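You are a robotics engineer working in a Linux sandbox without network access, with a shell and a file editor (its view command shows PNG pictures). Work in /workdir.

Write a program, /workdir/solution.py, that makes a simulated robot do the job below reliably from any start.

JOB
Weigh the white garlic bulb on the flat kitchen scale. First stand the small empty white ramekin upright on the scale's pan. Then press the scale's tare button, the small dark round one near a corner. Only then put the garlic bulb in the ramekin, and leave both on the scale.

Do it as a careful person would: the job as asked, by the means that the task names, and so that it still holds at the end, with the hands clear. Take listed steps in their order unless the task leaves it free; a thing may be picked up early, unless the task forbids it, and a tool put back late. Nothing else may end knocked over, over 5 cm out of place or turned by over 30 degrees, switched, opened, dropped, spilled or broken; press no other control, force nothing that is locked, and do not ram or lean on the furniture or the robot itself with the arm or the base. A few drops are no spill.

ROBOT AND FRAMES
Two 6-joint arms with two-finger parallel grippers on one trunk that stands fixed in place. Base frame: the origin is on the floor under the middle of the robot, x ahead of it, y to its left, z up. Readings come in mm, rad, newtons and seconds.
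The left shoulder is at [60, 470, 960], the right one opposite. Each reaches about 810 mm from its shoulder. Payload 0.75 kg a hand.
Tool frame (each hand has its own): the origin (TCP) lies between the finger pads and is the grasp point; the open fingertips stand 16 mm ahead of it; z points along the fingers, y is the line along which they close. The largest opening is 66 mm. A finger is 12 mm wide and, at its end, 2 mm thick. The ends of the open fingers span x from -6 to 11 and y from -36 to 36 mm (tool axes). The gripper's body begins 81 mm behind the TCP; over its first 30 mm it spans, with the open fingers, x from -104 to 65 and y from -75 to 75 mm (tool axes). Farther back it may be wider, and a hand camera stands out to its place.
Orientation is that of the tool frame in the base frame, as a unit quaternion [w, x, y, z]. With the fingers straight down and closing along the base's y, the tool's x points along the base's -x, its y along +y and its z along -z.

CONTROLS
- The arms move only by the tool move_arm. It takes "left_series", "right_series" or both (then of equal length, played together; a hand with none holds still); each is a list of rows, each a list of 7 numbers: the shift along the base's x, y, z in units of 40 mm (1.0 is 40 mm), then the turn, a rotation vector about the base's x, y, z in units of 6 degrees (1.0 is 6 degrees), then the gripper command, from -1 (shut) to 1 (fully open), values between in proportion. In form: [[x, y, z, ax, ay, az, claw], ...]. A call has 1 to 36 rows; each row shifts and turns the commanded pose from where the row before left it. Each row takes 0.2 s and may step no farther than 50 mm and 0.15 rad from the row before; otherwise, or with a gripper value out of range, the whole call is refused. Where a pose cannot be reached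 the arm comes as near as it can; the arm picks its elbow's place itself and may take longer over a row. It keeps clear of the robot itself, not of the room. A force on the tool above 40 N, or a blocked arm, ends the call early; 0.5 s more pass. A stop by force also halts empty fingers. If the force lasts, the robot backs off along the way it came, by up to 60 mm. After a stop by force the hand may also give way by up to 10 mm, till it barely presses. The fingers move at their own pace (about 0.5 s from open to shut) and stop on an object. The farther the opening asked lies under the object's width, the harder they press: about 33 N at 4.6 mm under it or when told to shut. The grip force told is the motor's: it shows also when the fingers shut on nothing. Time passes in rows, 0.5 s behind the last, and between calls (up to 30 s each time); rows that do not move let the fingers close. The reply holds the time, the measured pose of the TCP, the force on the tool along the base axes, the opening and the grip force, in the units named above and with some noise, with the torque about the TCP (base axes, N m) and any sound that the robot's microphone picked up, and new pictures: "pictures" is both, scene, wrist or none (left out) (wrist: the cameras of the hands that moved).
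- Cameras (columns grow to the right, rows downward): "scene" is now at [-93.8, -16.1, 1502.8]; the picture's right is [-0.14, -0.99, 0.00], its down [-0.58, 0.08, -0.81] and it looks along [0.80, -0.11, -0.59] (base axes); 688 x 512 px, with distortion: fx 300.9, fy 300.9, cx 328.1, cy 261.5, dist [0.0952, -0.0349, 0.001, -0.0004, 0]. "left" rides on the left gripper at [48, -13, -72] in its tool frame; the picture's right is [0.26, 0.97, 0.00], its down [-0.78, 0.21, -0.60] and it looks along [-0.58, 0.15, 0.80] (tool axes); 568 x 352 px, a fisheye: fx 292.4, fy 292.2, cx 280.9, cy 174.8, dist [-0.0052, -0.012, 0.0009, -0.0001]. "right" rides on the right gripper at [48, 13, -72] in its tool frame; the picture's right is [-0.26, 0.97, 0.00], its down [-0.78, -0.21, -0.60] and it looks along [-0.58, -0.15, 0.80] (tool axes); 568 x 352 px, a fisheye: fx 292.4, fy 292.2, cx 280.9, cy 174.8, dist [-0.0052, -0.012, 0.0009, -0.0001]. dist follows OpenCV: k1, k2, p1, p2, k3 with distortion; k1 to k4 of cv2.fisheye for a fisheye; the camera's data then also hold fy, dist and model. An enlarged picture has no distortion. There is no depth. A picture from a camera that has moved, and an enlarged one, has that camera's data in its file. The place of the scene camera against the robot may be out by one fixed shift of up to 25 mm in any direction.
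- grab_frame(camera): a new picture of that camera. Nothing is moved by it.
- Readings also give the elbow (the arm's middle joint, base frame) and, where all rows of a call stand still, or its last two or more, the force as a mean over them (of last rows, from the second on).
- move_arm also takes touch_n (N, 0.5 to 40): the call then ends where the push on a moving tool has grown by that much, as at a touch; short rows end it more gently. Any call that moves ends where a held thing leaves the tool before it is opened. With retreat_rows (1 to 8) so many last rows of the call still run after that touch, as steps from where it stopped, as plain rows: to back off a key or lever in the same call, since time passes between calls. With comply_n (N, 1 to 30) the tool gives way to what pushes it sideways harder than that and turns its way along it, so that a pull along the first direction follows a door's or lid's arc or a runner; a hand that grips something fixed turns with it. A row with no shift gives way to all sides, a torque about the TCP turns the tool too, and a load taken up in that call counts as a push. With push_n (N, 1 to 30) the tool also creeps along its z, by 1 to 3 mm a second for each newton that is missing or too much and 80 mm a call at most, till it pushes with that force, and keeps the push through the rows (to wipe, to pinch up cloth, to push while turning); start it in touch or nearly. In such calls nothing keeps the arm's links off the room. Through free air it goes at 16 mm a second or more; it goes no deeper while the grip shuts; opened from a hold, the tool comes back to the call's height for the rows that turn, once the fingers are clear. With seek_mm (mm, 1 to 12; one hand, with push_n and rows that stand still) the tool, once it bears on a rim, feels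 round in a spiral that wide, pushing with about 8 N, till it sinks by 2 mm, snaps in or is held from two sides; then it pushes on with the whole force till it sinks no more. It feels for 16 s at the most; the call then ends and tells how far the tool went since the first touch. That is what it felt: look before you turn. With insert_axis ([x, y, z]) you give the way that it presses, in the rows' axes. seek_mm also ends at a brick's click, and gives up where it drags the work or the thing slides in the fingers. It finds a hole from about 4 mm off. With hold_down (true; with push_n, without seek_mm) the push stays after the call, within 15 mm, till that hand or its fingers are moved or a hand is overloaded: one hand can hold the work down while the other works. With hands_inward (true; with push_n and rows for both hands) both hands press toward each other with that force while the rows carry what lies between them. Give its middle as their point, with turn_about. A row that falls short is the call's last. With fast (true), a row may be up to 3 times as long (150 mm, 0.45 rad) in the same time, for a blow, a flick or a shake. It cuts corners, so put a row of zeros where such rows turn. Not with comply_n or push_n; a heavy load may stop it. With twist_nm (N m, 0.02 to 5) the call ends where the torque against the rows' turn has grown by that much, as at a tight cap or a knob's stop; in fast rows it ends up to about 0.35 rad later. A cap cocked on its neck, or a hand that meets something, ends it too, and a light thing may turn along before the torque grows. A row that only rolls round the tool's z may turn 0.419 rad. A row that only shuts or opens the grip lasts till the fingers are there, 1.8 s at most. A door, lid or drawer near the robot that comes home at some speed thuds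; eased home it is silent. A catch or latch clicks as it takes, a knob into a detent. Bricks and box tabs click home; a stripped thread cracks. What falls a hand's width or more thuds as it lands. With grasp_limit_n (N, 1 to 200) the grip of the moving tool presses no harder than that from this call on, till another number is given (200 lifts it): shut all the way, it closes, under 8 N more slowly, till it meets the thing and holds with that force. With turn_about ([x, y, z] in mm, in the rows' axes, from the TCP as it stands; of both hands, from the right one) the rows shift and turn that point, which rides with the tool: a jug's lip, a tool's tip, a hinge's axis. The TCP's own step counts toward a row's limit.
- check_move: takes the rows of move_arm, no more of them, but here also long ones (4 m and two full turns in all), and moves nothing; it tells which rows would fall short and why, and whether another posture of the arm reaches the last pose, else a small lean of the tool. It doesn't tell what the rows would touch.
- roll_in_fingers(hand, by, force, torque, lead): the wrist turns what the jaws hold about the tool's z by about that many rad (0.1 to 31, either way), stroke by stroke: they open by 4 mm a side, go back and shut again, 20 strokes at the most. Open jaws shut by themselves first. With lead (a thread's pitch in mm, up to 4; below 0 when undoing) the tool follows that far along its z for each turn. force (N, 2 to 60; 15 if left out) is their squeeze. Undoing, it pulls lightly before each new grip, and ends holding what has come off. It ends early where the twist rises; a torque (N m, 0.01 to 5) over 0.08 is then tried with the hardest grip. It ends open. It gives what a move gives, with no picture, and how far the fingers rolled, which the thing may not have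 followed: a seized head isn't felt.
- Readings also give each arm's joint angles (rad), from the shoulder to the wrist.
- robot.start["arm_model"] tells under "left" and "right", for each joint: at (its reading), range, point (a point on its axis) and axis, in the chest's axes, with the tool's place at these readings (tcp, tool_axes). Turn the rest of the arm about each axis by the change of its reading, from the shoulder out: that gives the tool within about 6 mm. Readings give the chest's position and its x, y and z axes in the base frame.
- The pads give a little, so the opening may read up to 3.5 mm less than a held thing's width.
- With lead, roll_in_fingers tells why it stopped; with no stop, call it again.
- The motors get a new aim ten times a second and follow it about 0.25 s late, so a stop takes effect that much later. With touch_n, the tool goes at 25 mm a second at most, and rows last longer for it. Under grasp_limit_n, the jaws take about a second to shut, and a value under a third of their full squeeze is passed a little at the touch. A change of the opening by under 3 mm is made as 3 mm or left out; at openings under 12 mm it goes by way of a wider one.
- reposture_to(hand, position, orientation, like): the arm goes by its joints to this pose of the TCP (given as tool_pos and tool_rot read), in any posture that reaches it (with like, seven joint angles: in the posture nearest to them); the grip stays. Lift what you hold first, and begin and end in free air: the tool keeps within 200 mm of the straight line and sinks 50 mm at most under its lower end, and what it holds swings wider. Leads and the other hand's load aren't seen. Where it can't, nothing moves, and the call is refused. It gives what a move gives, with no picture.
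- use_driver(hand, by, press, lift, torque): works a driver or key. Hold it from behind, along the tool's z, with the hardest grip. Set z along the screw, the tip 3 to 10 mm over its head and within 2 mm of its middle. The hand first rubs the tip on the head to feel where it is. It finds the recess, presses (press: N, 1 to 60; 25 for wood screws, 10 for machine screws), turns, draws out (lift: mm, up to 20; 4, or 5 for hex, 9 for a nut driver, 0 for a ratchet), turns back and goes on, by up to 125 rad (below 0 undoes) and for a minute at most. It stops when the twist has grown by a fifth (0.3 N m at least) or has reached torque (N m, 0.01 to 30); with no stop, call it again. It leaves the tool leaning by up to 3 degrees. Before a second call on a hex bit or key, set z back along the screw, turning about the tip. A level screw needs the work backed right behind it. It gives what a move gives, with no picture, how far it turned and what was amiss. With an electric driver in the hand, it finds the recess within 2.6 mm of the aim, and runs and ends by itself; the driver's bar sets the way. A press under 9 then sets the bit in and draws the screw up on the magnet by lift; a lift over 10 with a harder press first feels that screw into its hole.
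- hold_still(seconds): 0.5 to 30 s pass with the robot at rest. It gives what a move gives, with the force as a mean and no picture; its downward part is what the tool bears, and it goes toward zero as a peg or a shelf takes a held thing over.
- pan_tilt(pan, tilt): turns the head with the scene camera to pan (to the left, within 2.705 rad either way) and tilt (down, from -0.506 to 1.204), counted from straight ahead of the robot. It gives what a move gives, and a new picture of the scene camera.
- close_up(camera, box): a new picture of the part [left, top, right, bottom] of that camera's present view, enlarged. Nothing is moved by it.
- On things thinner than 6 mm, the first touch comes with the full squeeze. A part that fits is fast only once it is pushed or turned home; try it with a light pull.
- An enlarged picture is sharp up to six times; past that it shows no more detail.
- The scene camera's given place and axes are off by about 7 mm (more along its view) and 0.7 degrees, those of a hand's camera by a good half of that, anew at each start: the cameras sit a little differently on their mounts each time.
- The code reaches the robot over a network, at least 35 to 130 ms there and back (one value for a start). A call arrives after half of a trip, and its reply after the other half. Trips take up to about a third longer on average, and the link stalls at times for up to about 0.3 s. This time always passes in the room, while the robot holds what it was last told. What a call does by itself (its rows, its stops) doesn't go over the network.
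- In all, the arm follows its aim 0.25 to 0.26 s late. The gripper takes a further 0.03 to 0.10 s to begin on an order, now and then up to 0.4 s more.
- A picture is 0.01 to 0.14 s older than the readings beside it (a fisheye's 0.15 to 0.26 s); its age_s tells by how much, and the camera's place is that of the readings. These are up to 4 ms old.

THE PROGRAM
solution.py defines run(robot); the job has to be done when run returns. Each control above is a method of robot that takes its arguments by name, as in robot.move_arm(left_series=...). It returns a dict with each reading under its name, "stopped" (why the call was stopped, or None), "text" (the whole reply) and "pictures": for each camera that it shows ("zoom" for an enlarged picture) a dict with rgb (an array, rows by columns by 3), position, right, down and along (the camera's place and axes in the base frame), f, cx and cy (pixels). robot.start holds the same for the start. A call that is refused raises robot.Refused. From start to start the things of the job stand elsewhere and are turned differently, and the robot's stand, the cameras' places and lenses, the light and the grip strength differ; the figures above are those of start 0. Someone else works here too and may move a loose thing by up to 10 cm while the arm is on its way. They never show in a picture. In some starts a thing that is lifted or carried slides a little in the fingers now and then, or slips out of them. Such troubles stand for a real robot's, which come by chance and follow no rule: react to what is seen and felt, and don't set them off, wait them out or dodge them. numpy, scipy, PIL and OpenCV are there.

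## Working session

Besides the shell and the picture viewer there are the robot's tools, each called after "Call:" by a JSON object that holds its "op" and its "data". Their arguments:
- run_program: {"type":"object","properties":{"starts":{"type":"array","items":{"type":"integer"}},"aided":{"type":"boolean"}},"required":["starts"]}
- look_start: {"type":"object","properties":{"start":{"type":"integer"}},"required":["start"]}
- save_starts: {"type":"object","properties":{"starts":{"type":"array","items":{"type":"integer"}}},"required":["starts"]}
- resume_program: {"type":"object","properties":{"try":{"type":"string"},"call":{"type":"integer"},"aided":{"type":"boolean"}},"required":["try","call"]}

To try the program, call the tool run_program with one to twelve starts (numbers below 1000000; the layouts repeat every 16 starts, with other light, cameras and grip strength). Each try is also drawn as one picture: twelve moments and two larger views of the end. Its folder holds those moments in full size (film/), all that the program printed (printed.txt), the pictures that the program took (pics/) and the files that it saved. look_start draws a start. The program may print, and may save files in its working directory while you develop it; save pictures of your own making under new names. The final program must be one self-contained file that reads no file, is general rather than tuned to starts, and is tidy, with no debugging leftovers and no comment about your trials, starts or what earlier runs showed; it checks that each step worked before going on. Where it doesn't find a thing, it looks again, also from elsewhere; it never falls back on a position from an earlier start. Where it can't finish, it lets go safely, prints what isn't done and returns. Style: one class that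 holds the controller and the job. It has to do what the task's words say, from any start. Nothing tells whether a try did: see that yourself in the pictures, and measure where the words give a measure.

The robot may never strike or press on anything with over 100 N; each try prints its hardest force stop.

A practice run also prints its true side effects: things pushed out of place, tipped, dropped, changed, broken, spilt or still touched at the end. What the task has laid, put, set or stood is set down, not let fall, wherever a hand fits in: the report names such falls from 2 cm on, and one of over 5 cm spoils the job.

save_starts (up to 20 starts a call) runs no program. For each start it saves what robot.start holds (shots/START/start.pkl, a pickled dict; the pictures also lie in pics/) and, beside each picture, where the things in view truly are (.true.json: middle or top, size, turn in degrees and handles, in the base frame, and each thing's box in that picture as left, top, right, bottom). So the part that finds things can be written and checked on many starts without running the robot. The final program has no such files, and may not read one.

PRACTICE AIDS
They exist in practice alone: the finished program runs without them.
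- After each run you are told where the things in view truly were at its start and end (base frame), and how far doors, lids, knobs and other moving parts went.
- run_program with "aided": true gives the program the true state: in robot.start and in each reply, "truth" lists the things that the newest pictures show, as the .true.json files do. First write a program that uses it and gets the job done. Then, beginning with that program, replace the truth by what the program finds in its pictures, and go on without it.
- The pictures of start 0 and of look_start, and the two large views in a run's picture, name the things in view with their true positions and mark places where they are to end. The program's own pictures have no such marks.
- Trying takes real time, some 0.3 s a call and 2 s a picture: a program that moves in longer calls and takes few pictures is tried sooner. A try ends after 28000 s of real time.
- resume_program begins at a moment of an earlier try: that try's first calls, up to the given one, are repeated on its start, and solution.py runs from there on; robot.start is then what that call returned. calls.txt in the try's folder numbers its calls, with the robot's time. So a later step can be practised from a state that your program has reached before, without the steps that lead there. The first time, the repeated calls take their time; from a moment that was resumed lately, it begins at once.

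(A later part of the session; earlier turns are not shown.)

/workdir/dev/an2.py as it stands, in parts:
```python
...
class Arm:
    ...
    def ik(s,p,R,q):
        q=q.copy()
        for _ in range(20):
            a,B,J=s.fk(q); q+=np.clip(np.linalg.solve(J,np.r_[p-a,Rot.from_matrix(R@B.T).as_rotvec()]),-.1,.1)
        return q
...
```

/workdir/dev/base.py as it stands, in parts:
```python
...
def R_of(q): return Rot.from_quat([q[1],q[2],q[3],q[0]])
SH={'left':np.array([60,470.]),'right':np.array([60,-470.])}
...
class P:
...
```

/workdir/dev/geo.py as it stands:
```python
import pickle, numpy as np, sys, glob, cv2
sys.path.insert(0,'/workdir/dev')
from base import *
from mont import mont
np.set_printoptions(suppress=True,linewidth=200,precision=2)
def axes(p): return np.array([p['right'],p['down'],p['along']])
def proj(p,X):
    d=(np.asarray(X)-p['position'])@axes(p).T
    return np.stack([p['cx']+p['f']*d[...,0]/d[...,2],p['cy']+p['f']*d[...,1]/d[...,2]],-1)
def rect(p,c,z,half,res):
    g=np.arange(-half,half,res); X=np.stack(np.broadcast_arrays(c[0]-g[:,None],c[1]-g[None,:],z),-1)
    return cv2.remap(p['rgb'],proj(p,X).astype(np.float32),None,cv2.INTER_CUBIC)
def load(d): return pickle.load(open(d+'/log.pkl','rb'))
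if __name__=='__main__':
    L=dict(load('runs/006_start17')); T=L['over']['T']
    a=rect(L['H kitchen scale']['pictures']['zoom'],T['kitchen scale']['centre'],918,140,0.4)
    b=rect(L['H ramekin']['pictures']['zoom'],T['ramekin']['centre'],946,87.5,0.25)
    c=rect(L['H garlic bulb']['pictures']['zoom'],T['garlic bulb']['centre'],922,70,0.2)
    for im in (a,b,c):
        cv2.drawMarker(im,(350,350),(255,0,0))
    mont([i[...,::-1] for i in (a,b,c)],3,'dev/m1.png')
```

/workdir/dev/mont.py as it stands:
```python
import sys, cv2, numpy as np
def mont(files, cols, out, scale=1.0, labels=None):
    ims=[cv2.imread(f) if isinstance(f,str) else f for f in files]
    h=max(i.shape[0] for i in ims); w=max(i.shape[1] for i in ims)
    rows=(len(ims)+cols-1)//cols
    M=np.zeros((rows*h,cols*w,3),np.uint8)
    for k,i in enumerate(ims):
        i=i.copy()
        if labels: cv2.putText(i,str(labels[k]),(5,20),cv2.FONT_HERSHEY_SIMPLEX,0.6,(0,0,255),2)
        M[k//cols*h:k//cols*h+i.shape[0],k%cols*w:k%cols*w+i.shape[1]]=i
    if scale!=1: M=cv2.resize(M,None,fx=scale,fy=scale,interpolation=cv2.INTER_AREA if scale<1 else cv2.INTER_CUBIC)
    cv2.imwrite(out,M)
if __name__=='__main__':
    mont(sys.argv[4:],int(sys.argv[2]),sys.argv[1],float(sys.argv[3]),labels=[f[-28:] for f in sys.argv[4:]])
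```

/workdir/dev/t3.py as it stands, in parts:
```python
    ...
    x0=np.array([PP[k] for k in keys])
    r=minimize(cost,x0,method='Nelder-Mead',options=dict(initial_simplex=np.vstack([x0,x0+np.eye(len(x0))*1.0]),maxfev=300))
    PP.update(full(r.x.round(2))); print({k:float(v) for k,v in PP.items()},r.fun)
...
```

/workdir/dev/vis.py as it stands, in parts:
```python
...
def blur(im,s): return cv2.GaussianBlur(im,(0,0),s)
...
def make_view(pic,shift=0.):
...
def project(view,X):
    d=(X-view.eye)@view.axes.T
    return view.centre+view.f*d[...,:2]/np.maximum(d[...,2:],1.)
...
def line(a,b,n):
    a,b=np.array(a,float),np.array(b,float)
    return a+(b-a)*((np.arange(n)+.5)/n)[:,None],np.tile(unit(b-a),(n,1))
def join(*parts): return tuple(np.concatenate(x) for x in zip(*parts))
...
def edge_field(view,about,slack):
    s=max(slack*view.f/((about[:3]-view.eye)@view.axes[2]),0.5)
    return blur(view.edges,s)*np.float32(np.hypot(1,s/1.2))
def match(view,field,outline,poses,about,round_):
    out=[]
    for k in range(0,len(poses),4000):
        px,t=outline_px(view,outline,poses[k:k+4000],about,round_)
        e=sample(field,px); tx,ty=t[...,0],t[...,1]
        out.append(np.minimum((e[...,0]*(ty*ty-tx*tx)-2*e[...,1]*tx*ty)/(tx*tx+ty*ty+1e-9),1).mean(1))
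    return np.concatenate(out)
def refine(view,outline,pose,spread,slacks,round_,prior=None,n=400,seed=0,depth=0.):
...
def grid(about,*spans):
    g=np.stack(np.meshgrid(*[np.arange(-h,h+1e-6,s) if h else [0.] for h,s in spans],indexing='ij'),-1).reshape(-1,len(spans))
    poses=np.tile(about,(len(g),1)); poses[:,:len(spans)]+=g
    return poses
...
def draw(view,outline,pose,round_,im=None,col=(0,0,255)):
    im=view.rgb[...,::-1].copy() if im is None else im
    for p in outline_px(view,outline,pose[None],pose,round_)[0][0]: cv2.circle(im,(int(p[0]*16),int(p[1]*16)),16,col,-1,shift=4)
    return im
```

View /workdir/dev/m1.png

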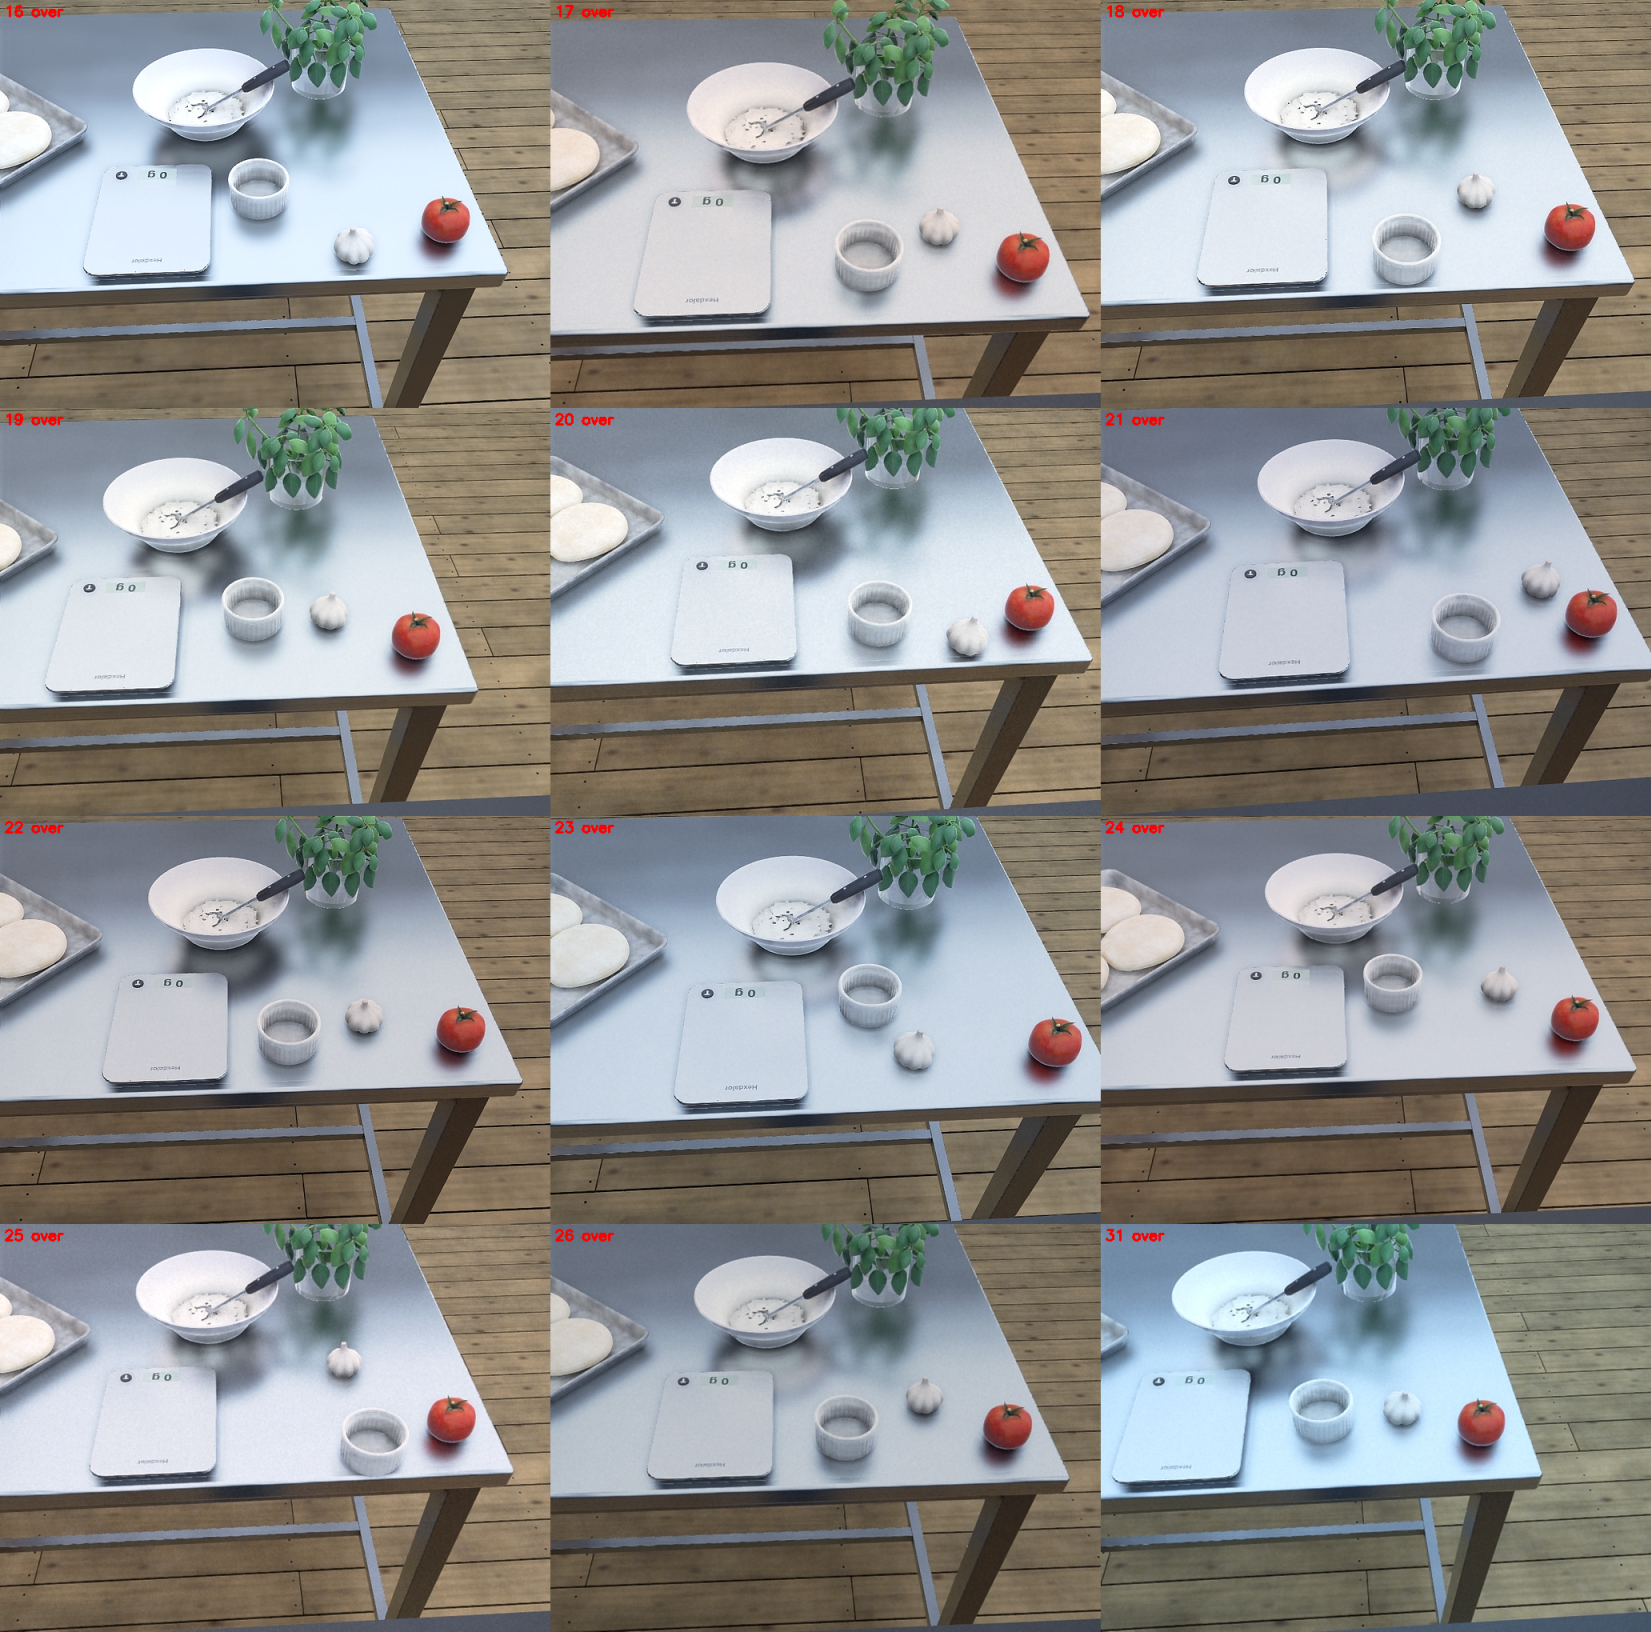

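View /workdir/dev/m2.png

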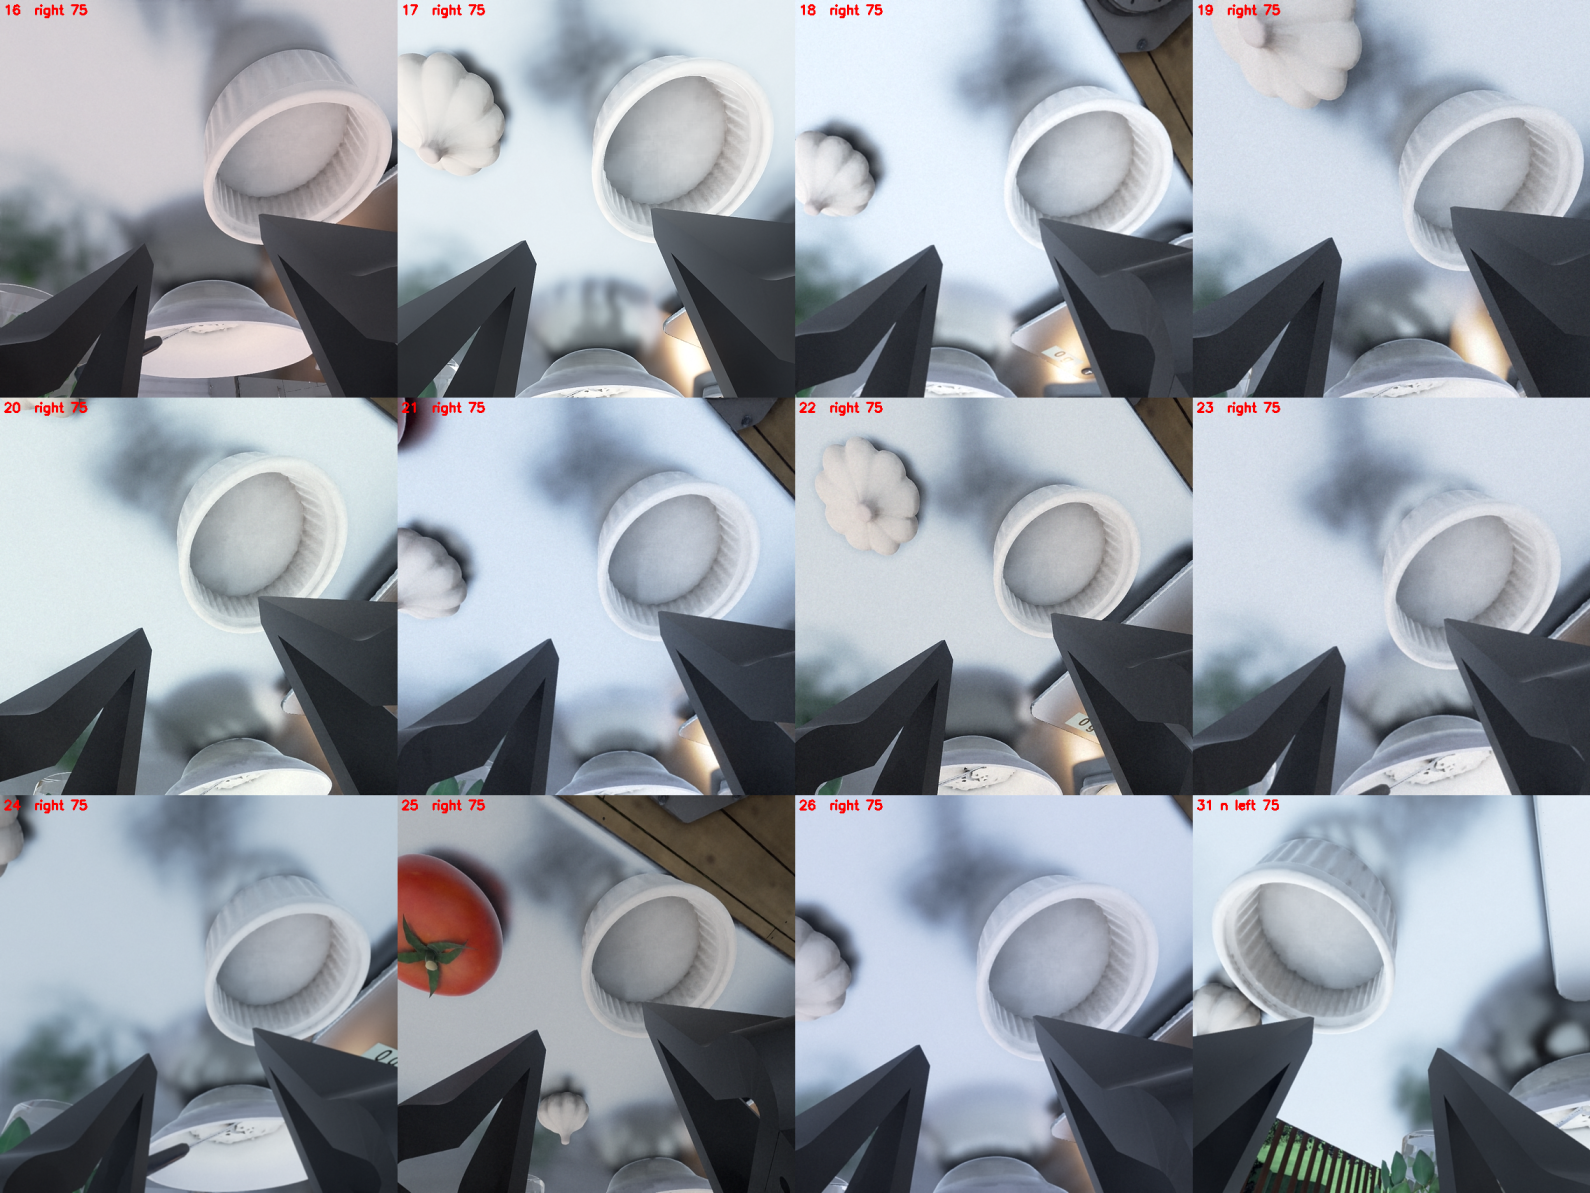

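View /workdir/dev/m3.png

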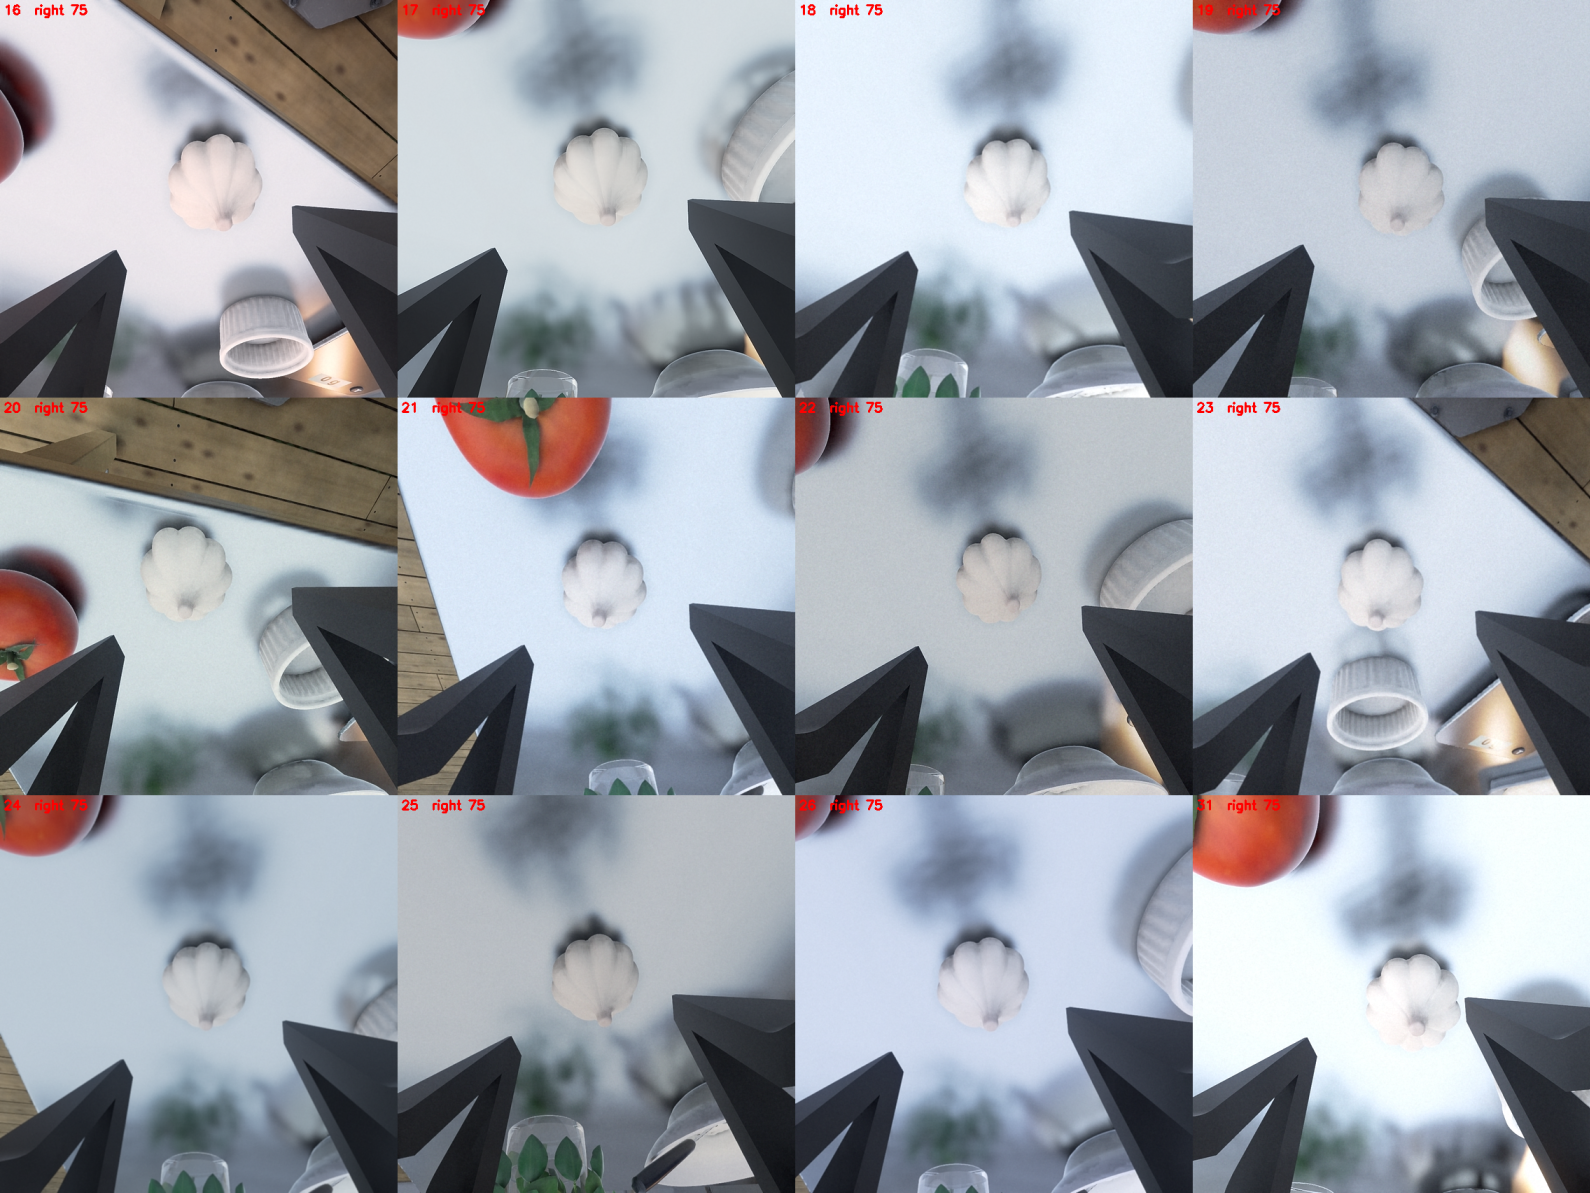

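```bash
cd /workdir; cat > dev/t5.py <<'E'
from geo import *
from vis import *
from scipy.optimize import least_squares
from an2 import Arm
def corners(v):
    L=blur(v.lab[...,0],1); dark=(L<0.55*np.percentile(L,70)).astype(np.uint8)
    dark=cv2.morphologyEx(dark,cv2.MORPH_OPEN,np.ones((3,3)))
    n,lab=cv2.connectedComponents(dark); out=[]
    for u,s in ((30,1),(-30,-1)):
        ys,xs=np.nonzero(lab==np.bincount(lab[-110:-40,u-20:u+20].ravel(),minlength=2)[1:].argmax()+1)
        k=np.argmax(0.4*s*xs-ys); out.append((xs[k],ys[k]))
    return np.array(out,float)
res={'left':[],'right':[]}
for d in sorted(glob.glob('runs/006_*')):
    log=load(d)
    for tag,r in log:
        if tag.startswith('W garlic') or tag.startswith('W ramekin'):
            h=tag.split()[-2]; v=make_view(r['pictures']['zoom']); st=r['state']; R=R_of(st[h+'_tool_rot']).as_matrix(); p=np.array(st[h+'_tool_pos']); w=st[h+'_width']
            c=corners(v)
            f=lambda x:(project(v,p+(np.array([[0,-w/2,0],[0,w/2,0]])+x)@R.T)-c).ravel()
            o=least_squares(f,[10,0,14]); print(d[-2:],tag,w,o.x,np.abs(o.fun).max().round(1))
            if np.abs(o.fun).max()<4: res[h].append(o.x)
    Ts=[r['T'] for t,r in log if isinstance(r,dict) and 'T' in r]
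    for n in Ts[1]:
        m=np.linalg.norm(np.array(Ts[-1][n]['centre'])-Ts[1][n]['centre']) if 'centre' in Ts[1][n] else 0
        if m>3: print('  moved',n,m,[t for t,r in log if isinstance(r,dict) and 'T' in r and np.linalg.norm(np.array(r['T'][n]['centre'])-Ts[1][n]['centre'])>3][0])
for h in res: print(h,np.mean(res[h],0),np.std(res[h],0))
lag=[[] for _ in range(6)]
for d in sorted(glob.glob('runs/006_*')):
    log=dict(load(d)); A={h:Arm(log['model'][h]) for h in SH}; prev={}; L={h:[[[],[]] for _ in range(6)] for h in SH}
    for h,p,R,q,pos,F in log['J']:
        q=np.array(q)[A[h].k]; c=A[h].ik(p,R,q)
        if h in prev:
            for j in range(6):
                dq=np.degrees(q-prev[h])[j]
                if abs(dq)>1: L[h][j][int(dq>0)].append(np.degrees(c-q)[j])
        prev[h]=q
    for h in SH: print(d[-2:],h[0],np.array([(np.median(x[1])-np.median(x[0]))/2 if x[0] and x[1] else np.nan for x in L[h]]))
print(log['model']['left'])
E
cd /workdir; PYTHONPATH=dev python3 dev/t5.py
```

```text
Traceback (most recent call last):
  File "/workdir/dev/t5.py", line 1, in <module>
    from geo import *
  File "/workdir/dev/geo.py", line 1, in <module>
    import pickle, numpy as np, sys, glob, cv2
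ModuleNotFoundError: No module named 'cv2'
```

```bash
cd /workdir; python3 dev/t5.py
```

```text
16 W garlic bulb right 120 66.0 [10.21  3.24 13.47] 0.6
16 W garlic bulb right 75 66.0 [ 9.37  2.58 14.05] 0.7
16 W ramekin right 120 43.0 [-7394103.31  -290150.18 26322021.91] 261.0
16 W ramekin right 75 43.0 [-9296543.97 -2204656.5  27752156.55] 281.0
17 W garlic bulb right 120 66.0 [14.52  1.11  6.91] 0.3
17 W garlic bulb right 75 66.0 [14.56  1.24  7.01] 0.2
17 W ramekin right 120 43.0 [14.33  1.07  6.53] 0.2
17 W ramekin right 75 43.0 [14.38  1.3   6.17] 0.2
  moved basil sprig 101.41991914806479 W garlic bulb right 120
  moved dough ball 132.9699214108213 W garlic bulb right 120
18 W garlic bulb right 120 65.9 [ 5.33 -0.98 20.58] 0.6
18 W garlic bulb right 75 65.9 [ 5.62 -1.24 20.31] 0.5
18 W ramekin right 120 43.0 [42.72 10.64 -1.82] 142.4
18 W ramekin right 75 43.0 [-12613019.38  -3384813.02  24342441.24] 283.5
19 W garlic bulb right 120 66.0 [12.81  3.11 12.43] 0.7
19 W garlic bulb right 75 66.0 [12.92  3.3  12.41] 1.1
19 W ramekin right 120 43.0 [13.44  3.82 11.25] 0.7
19 W ramekin right 75 43.0 [13.81  3.92 11.89] 0.7
20 W garlic bulb right 120 66.0 [15.67  3.61 15.88] 1.5
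20 W garlic bulb right 75 66.0 [15.21  3.17 16.13] 1.7
20 W ramekin right 120 43.0 [ 37.66  18.74 -25.98] 44.5
20 W ramekin right 75 43.0 [ 34.95  19.03 -27.51] 19.3
  moved dough ball 190.01315743916263 W ramekin right 120
21 W garlic bulb right 120 66.0 [ 7.06  5.35 20.17] 0.9
21 W garlic bulb right 75 66.0 [ 7.23  5.15 19.67] 0.2
21 W ramekin right 120 43.0 [ 7.67  5.54 19.61] 0.5
21 W ramekin right 75 43.0 [ 7.3   5.46 19.41] 0.8
  moved dough ball 190.01315743916263 W garlic bulb right 75
22 W garlic bulb right 120 65.9 [ 4.85  2.39 20.93] 0.5
22 W garlic bulb right 75 65.9 [ 5.4   2.48 20.38] 0.4
22 W ramekin right 120 42.8 [20.85 27.01 -5.09] 63.1
22 W ramekin right 75 42.8 [ 30.92  18.8  -27.71] 24.7
23 W garlic bulb right 120 65.9 [ 41.97 -14.12  66.01] 158.3
23 W garlic bulb right 75 65.9 [ 5.44  0.06 17.29] 1.1
23 W ramekin right 120 42.9 [ 33.93  18.11 -29.83] 44.8
23 W ramekin right 75 42.9 [ 5.26 -0.14 16.77] 1.3
  moved dough ball 132.9699214108213 W garlic bulb right 120
24 W garlic bulb right 120 65.9 [ 1.33  0.78 17.6 ] 0.3
24 W garlic bulb right 75 65.9 [ 1.4   0.54 17.4 ] 0.5
24 W ramekin right 120 42.8 [ 36.35  19.9  -29.35] 75.4
24 W ramekin right 75 42.8 [ 0.77  0.77 18.1 ] 0.4
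  moved dough ball 190.01315743916263 W garlic bulb right 120
25 W garlic bulb right 120 66.0 [10.53 -1.   23.36] 1.0
25 W garlic bulb right 75 66.0 [10.04 -1.   23.07] 0.6
25 W ramekin right 120 43.0 [10.56 -0.28 21.5 ] 0.3
25 W ramekin right 75 43.0 [10.29 -0.8  21.81] 0.4
26 W garlic bulb right 120 66.0 [ 9.23 -3.63 12.12] 0.9
26 W garlic bulb right 75 66.0 [ 9.18 -3.62 11.81] 0.8
26 W ramekin right 120 42.9 [ 33.02  17.12 -31.89] 29.8
26 W ramekin right 75 42.9 [ 9.35 -3.13 12.16] 1.6
31 W garlic bulb right 120 66.0 [ 8.67 -2.52 25.7 ] 0.1
31 W garlic bulb right 75 66.0 [ 7.73 -2.62 23.97] 0.4
31 W ramekin left 120 43.0 [-9463330.48 -2660613.71 15210737.37] 177.0
31 W ramekin left 75 43.0 [-5939484.75   654872.15 26536993.36] 240.0
  moved dough ball 190.01315743916263 W kitchen scale tare button left 120
left nan nan
right [ 9.16  1.15 16.41] [4.07 2.63 5.26]
16 l [ nan  nan 0.97  nan 0.21  nan]
16 r [0.26 0.83 0.65 0.18 0.19 0.  ]
17 l [ nan 1.1  0.35  nan 0.2   nan]
17 r [-0.07  0.97  0.34   nan  0.3   0.41]
18 l [ nan 1.14 0.59  nan 0.17  nan]
18 r [-0.04  0.95  0.63   nan  0.35  0.15]
19 l [ nan 0.95 0.57  nan 0.41  nan]
19 r [-0.08  0.9   0.2    nan  0.04  0.54]
20 l [ nan 0.99 0.7   nan 0.21  nan]
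20 r [ 0.1   0.95  0.61   nan -0.04 -0.03]
21 l [  nan   nan -0.55   nan -0.11   nan]
21 r [0.12 0.95 0.5   nan 0.14 0.3 ]
22 l [ nan  nan 0.71  nan 0.27  nan]
22 r [0.05 0.73 0.45  nan 0.28 0.2 ]
23 l [  nan  0.72 -0.16   nan -0.06   nan]
23 r [0.06 1.05 0.65  nan 0.28 0.3 ]
24 l [ nan 0.96 0.76  nan 0.39  nan]
24 r [0.13 0.95 0.7  0.12 0.19 0.14]
25 l [  nan  0.12 -1.22   nan -0.3    nan]
25 r [-0.07  1.09  0.52 -0.11  0.24  0.3 ]
26 l [  nan -0.92  0.92   nan  0.2    nan]
26 r [ 0.02  0.58 -0.15   nan  0.13  0.4 ]
31 l [0.17 0.98 0.91  nan 0.25  nan]
31 r [ nan  nan 0.73  nan 0.03  nan]
{'at': [0.85835, 0.04835, 0.0, 1.15855, -0.00105, 1.94482, 0.85643], 'range': [[-3.05433, 3.05433], [-1.81514, 1.22173], [0.0, 0.0], [0.03491, 3.10669], [-3.05433, 3.05433], [-1.8326, 2.19911], [-3.05433, 3.05433]], 'point': [[60.0, 470.0, -48.0], [60.0, 470.0, 0.0], [60.0, 470.0, 0.0], [108.3, 414.0, 296.8], [230.5, 272.6, 368.0], [291.6, 201.9, 403.6], [291.0, 202.7, 298.8]], 'axis': [[0.0, 0.0, -1.0], [0.7568, 0.6536, 0.0], [0.0, 0.0, 0.0], [0.7568, 0.6536, 0.0], [-0.6108, 0.7072, -0.3559], [0.7565, 0.6539, 0.001], [0.0059, -0.0084, 0.9999]], 'slides': [False, False, False, False, False, False, False], 'tcp': [290.5, 203.5, 203.8], 'tool_axes': [[-1.0, 0.0007, 0.0051], [0.0008, 1.0, 0.0084], [-0.0051, 0.0084, -1.0]]}
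numpy/_core/fromnumeric.py:3860: RuntimeWarning: Mean of empty slice.
  return _methods._mean(a, axis=axis, dtype=dtype,
numpy/_core/_methods.py:144: RuntimeWarning: invalid value encountered in scalar divide
  ret = ret.dtype.type(ret / rcount)
numpy/_core/_methods.py:222: RuntimeWarning: Degrees of freedom <= 0 for slice
  ret = _var(a, axis=axis, dtype=dtype, out=out, ddof=ddof,
numpy/_core/_methods.py:180: RuntimeWarning: invalid value encountered in divide
  arrmean = um.true_divide(arrmean, div, out=arrmean,
numpy/_core/_methods.py:214: RuntimeWarning: invalid value encountered in scalar divide
  ret = ret.dtype.type(ret / rcount)
```

```bash
cd /workdir; cat > dev/t6.py <<'E'
from geo import *
from vis import *
from scipy.optimize import minimize
def toolview(r,h):
    v=make_view(r['pictures']['zoom']); st=r['state']; R=R_of(st[h+'_tool_rot']).as_matrix(); p=np.array(st[h+'_tool_pos'])
    v.eye=(v.eye-p)@R; v.axes=v.axes@R; return v,st[h+'_width']
def fo(w,x):
    xb,s1,s2,s3,t,o=x; parts=[]
    for s in (1,-1):
        m=np.array([1,s,1]); y=w/2+o
        parts+=[line(m*[10.5,y,16],m*[xb,y,16],10),line(m*[xb,y,16],m*[xb-s1*20,y,-4],14),line(m*[10.5,y+t,16],m*[10.5+s2*14,y+t+s3*14,2],14)]
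    return join(*parts)
V=[]
for d in sorted(glob.glob('runs/006_*')):
    for tag,r in load(d):
        if tag.startswith('W garlic') or tag.startswith('W ramekin'): V.append(toolview(r,tag.split()[-2])+(d[-2:]+tag,))
x=np.array([0.7,.3,.1,.5,1.5,0]); z=np.zeros(6)
def fit(v,w):
    o=lambda e:fo(w,x); P=grid(z,(14,2),(14,2),(14,2)); s=match(v,edge_field(v,z,1.5),o,P,z,False)
    return refine(v,o,P[s.argmax()],[1.5,1.5,1.5,0,0,0],(1,.4,.2),False,n=200)
S=V[::3]
for it in range(4):
    poses=[fit(v,w)[0] for v,w,_ in S]; F=[edge_field(v,z,[1,.6,.3,.3][it]) for v,w,_ in S]
    def cost(y): return -np.mean([match(v,f,lambda e:fo(w,np.r_[y,0]),p[None],p,False)[0] for (v,w,_),f,p in zip(S,F,poses)])
    r=minimize(cost,x[:5],method='Nelder-Mead',options=dict(initial_simplex=np.vstack([x[:5],x[:5]+np.diag([1,.1,.1,.1,1])]),maxfev=400)); x[:5]=r.x; print(x,r.fun)
res=[fit(v,w) for v,w,_ in V]
for (v,w,t),(p,s) in zip(V,res): print(t,p[:3],round(float(s),2))
print(np.mean([p[:3] for p,s in res],0))
mont([draw(V[k][0],lambda e:fo(V[k][1],x),res[k][0],False)[230:] for k in (0,3,11,18,28,47)],3,'dev/m1.png')
E
python3 dev/t6.py
```

```text
[-0.27  0.15  0.07  0.7   1.19  0.  ] -0.8682904839515686
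[-0.    0.16  0.1   0.66  0.83  0.  ] -0.8873207569122314
[0.08 0.16 0.11 0.68 0.63 0.  ] -0.8879226446151733
[0.16 0.16 0.14 0.59 0.75 0.  ] -0.8919907212257385
16W garlic bulb right 120 [-0.44  2.66 -0.77] 0.96
16W garlic bulb right 75 [-0.95  2.34 -0.88] 0.96
16W ramekin right 120 [-0.91  2.15 -1.71] 0.72
16W ramekin right 75 [-0.66  2.27 -1.01] 0.79
17W garlic bulb right 120 [ 4.29  0.82 -8.02] 0.87
17W garlic bulb right 75 [ 4.35  0.97 -8.02] 0.88
17W ramekin right 120 [ 3.99  0.81 -8.23] 0.88
17W ramekin right 75 [ 3.91  0.96 -8.52] 0.87
18W garlic bulb right 120 [-5.04 -1.24  5.86] 0.95
18W garlic bulb right 75 [-4.77 -1.5   5.56] 0.95
18W ramekin right 120 [-5.14 -1.61  5.54] 0.89
18W ramekin right 75 [-5.51 -1.88  5.66] 0.86
19W garlic bulb right 120 [ 2.57  3.11 -2.78] 0.91
19W garlic bulb right 75 [ 2.47  3.11 -2.45] 0.88
19W ramekin right 120 [ 2.78  3.48 -2.78] 0.82
19W ramekin right 75 [ 3.14  3.56 -2.13] 0.84
20W garlic bulb right 120 [5.24 3.42 1.27] 0.79
20W garlic bulb right 75 [4.87 3.14 1.19] 0.74
20W ramekin right 120 [4.84 2.97 1.79] 0.84
20W ramekin right 75 [4.98 3.32 1.34] 0.83
21W garlic bulb right 120 [-3.45  5.    5.73] 0.98
21W garlic bulb right 75 [-3.5   4.86  5.47] 0.98
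21W ramekin right 120 [-2.99  5.31  5.49] 0.91
21W ramekin right 75 [-3.6   5.12  5.34] 0.9
22W garlic bulb right 120 [-5.53  2.07  6.18] 0.94
22W garlic bulb right 75 [-5.01  2.14  5.67] 0.94
22W ramekin right 120 [-5.04  1.9   5.19] 0.74
22W ramekin right 75 [-4.77  1.7   5.09] 0.86
23W garlic bulb right 120 [-5.43 -0.4   3.27] 0.78
23W garlic bulb right 75 [-5.39 -0.39  3.21] 0.88
23W ramekin right 120 [-5.13 -0.68  2.16] 0.79
23W ramekin right 75 [-5.53 -0.44  2.61] 0.8
24W garlic bulb right 120 [-9.48  0.55  3.35] 0.97
24W garlic bulb right 75 [-9.43  0.32  3.18] 0.96
24W ramekin right 120 [-9.15  1.03  1.05] 0.68
24W ramekin right 75 [-9.63  0.48  2.74] 0.86
25W garlic bulb right 120 [ 0.02 -1.29  8.82] 0.87
25W garlic bulb right 75 [-0.19 -1.08  8.09] 0.9
25W ramekin right 120 [-0.27 -0.73  8.1 ] 0.88
25W ramekin right 75 [-0.35 -1.05  7.92] 0.84
26W garlic bulb right 120 [-1.18 -3.62 -3.09] 0.86
26W garlic bulb right 75 [-1.35 -3.78 -3.04] 0.86
26W ramekin right 120 [-1.51 -4.04 -2.97] 0.86
26W ramekin right 75 [-1.07 -3.07 -3.07] 0.79
31W garlic bulb right 120 [-1.75 -2.78 11.09] 0.93
31W garlic bulb right 75 [-2.66 -2.85  9.33] 0.94
31W ramekin left 120 [-2.26 -8.3  -9.01] 0.9
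31W ramekin left 75 [-2.35 -8.31 -9.19] 0.9
[-1.75  0.43  1.45]
```

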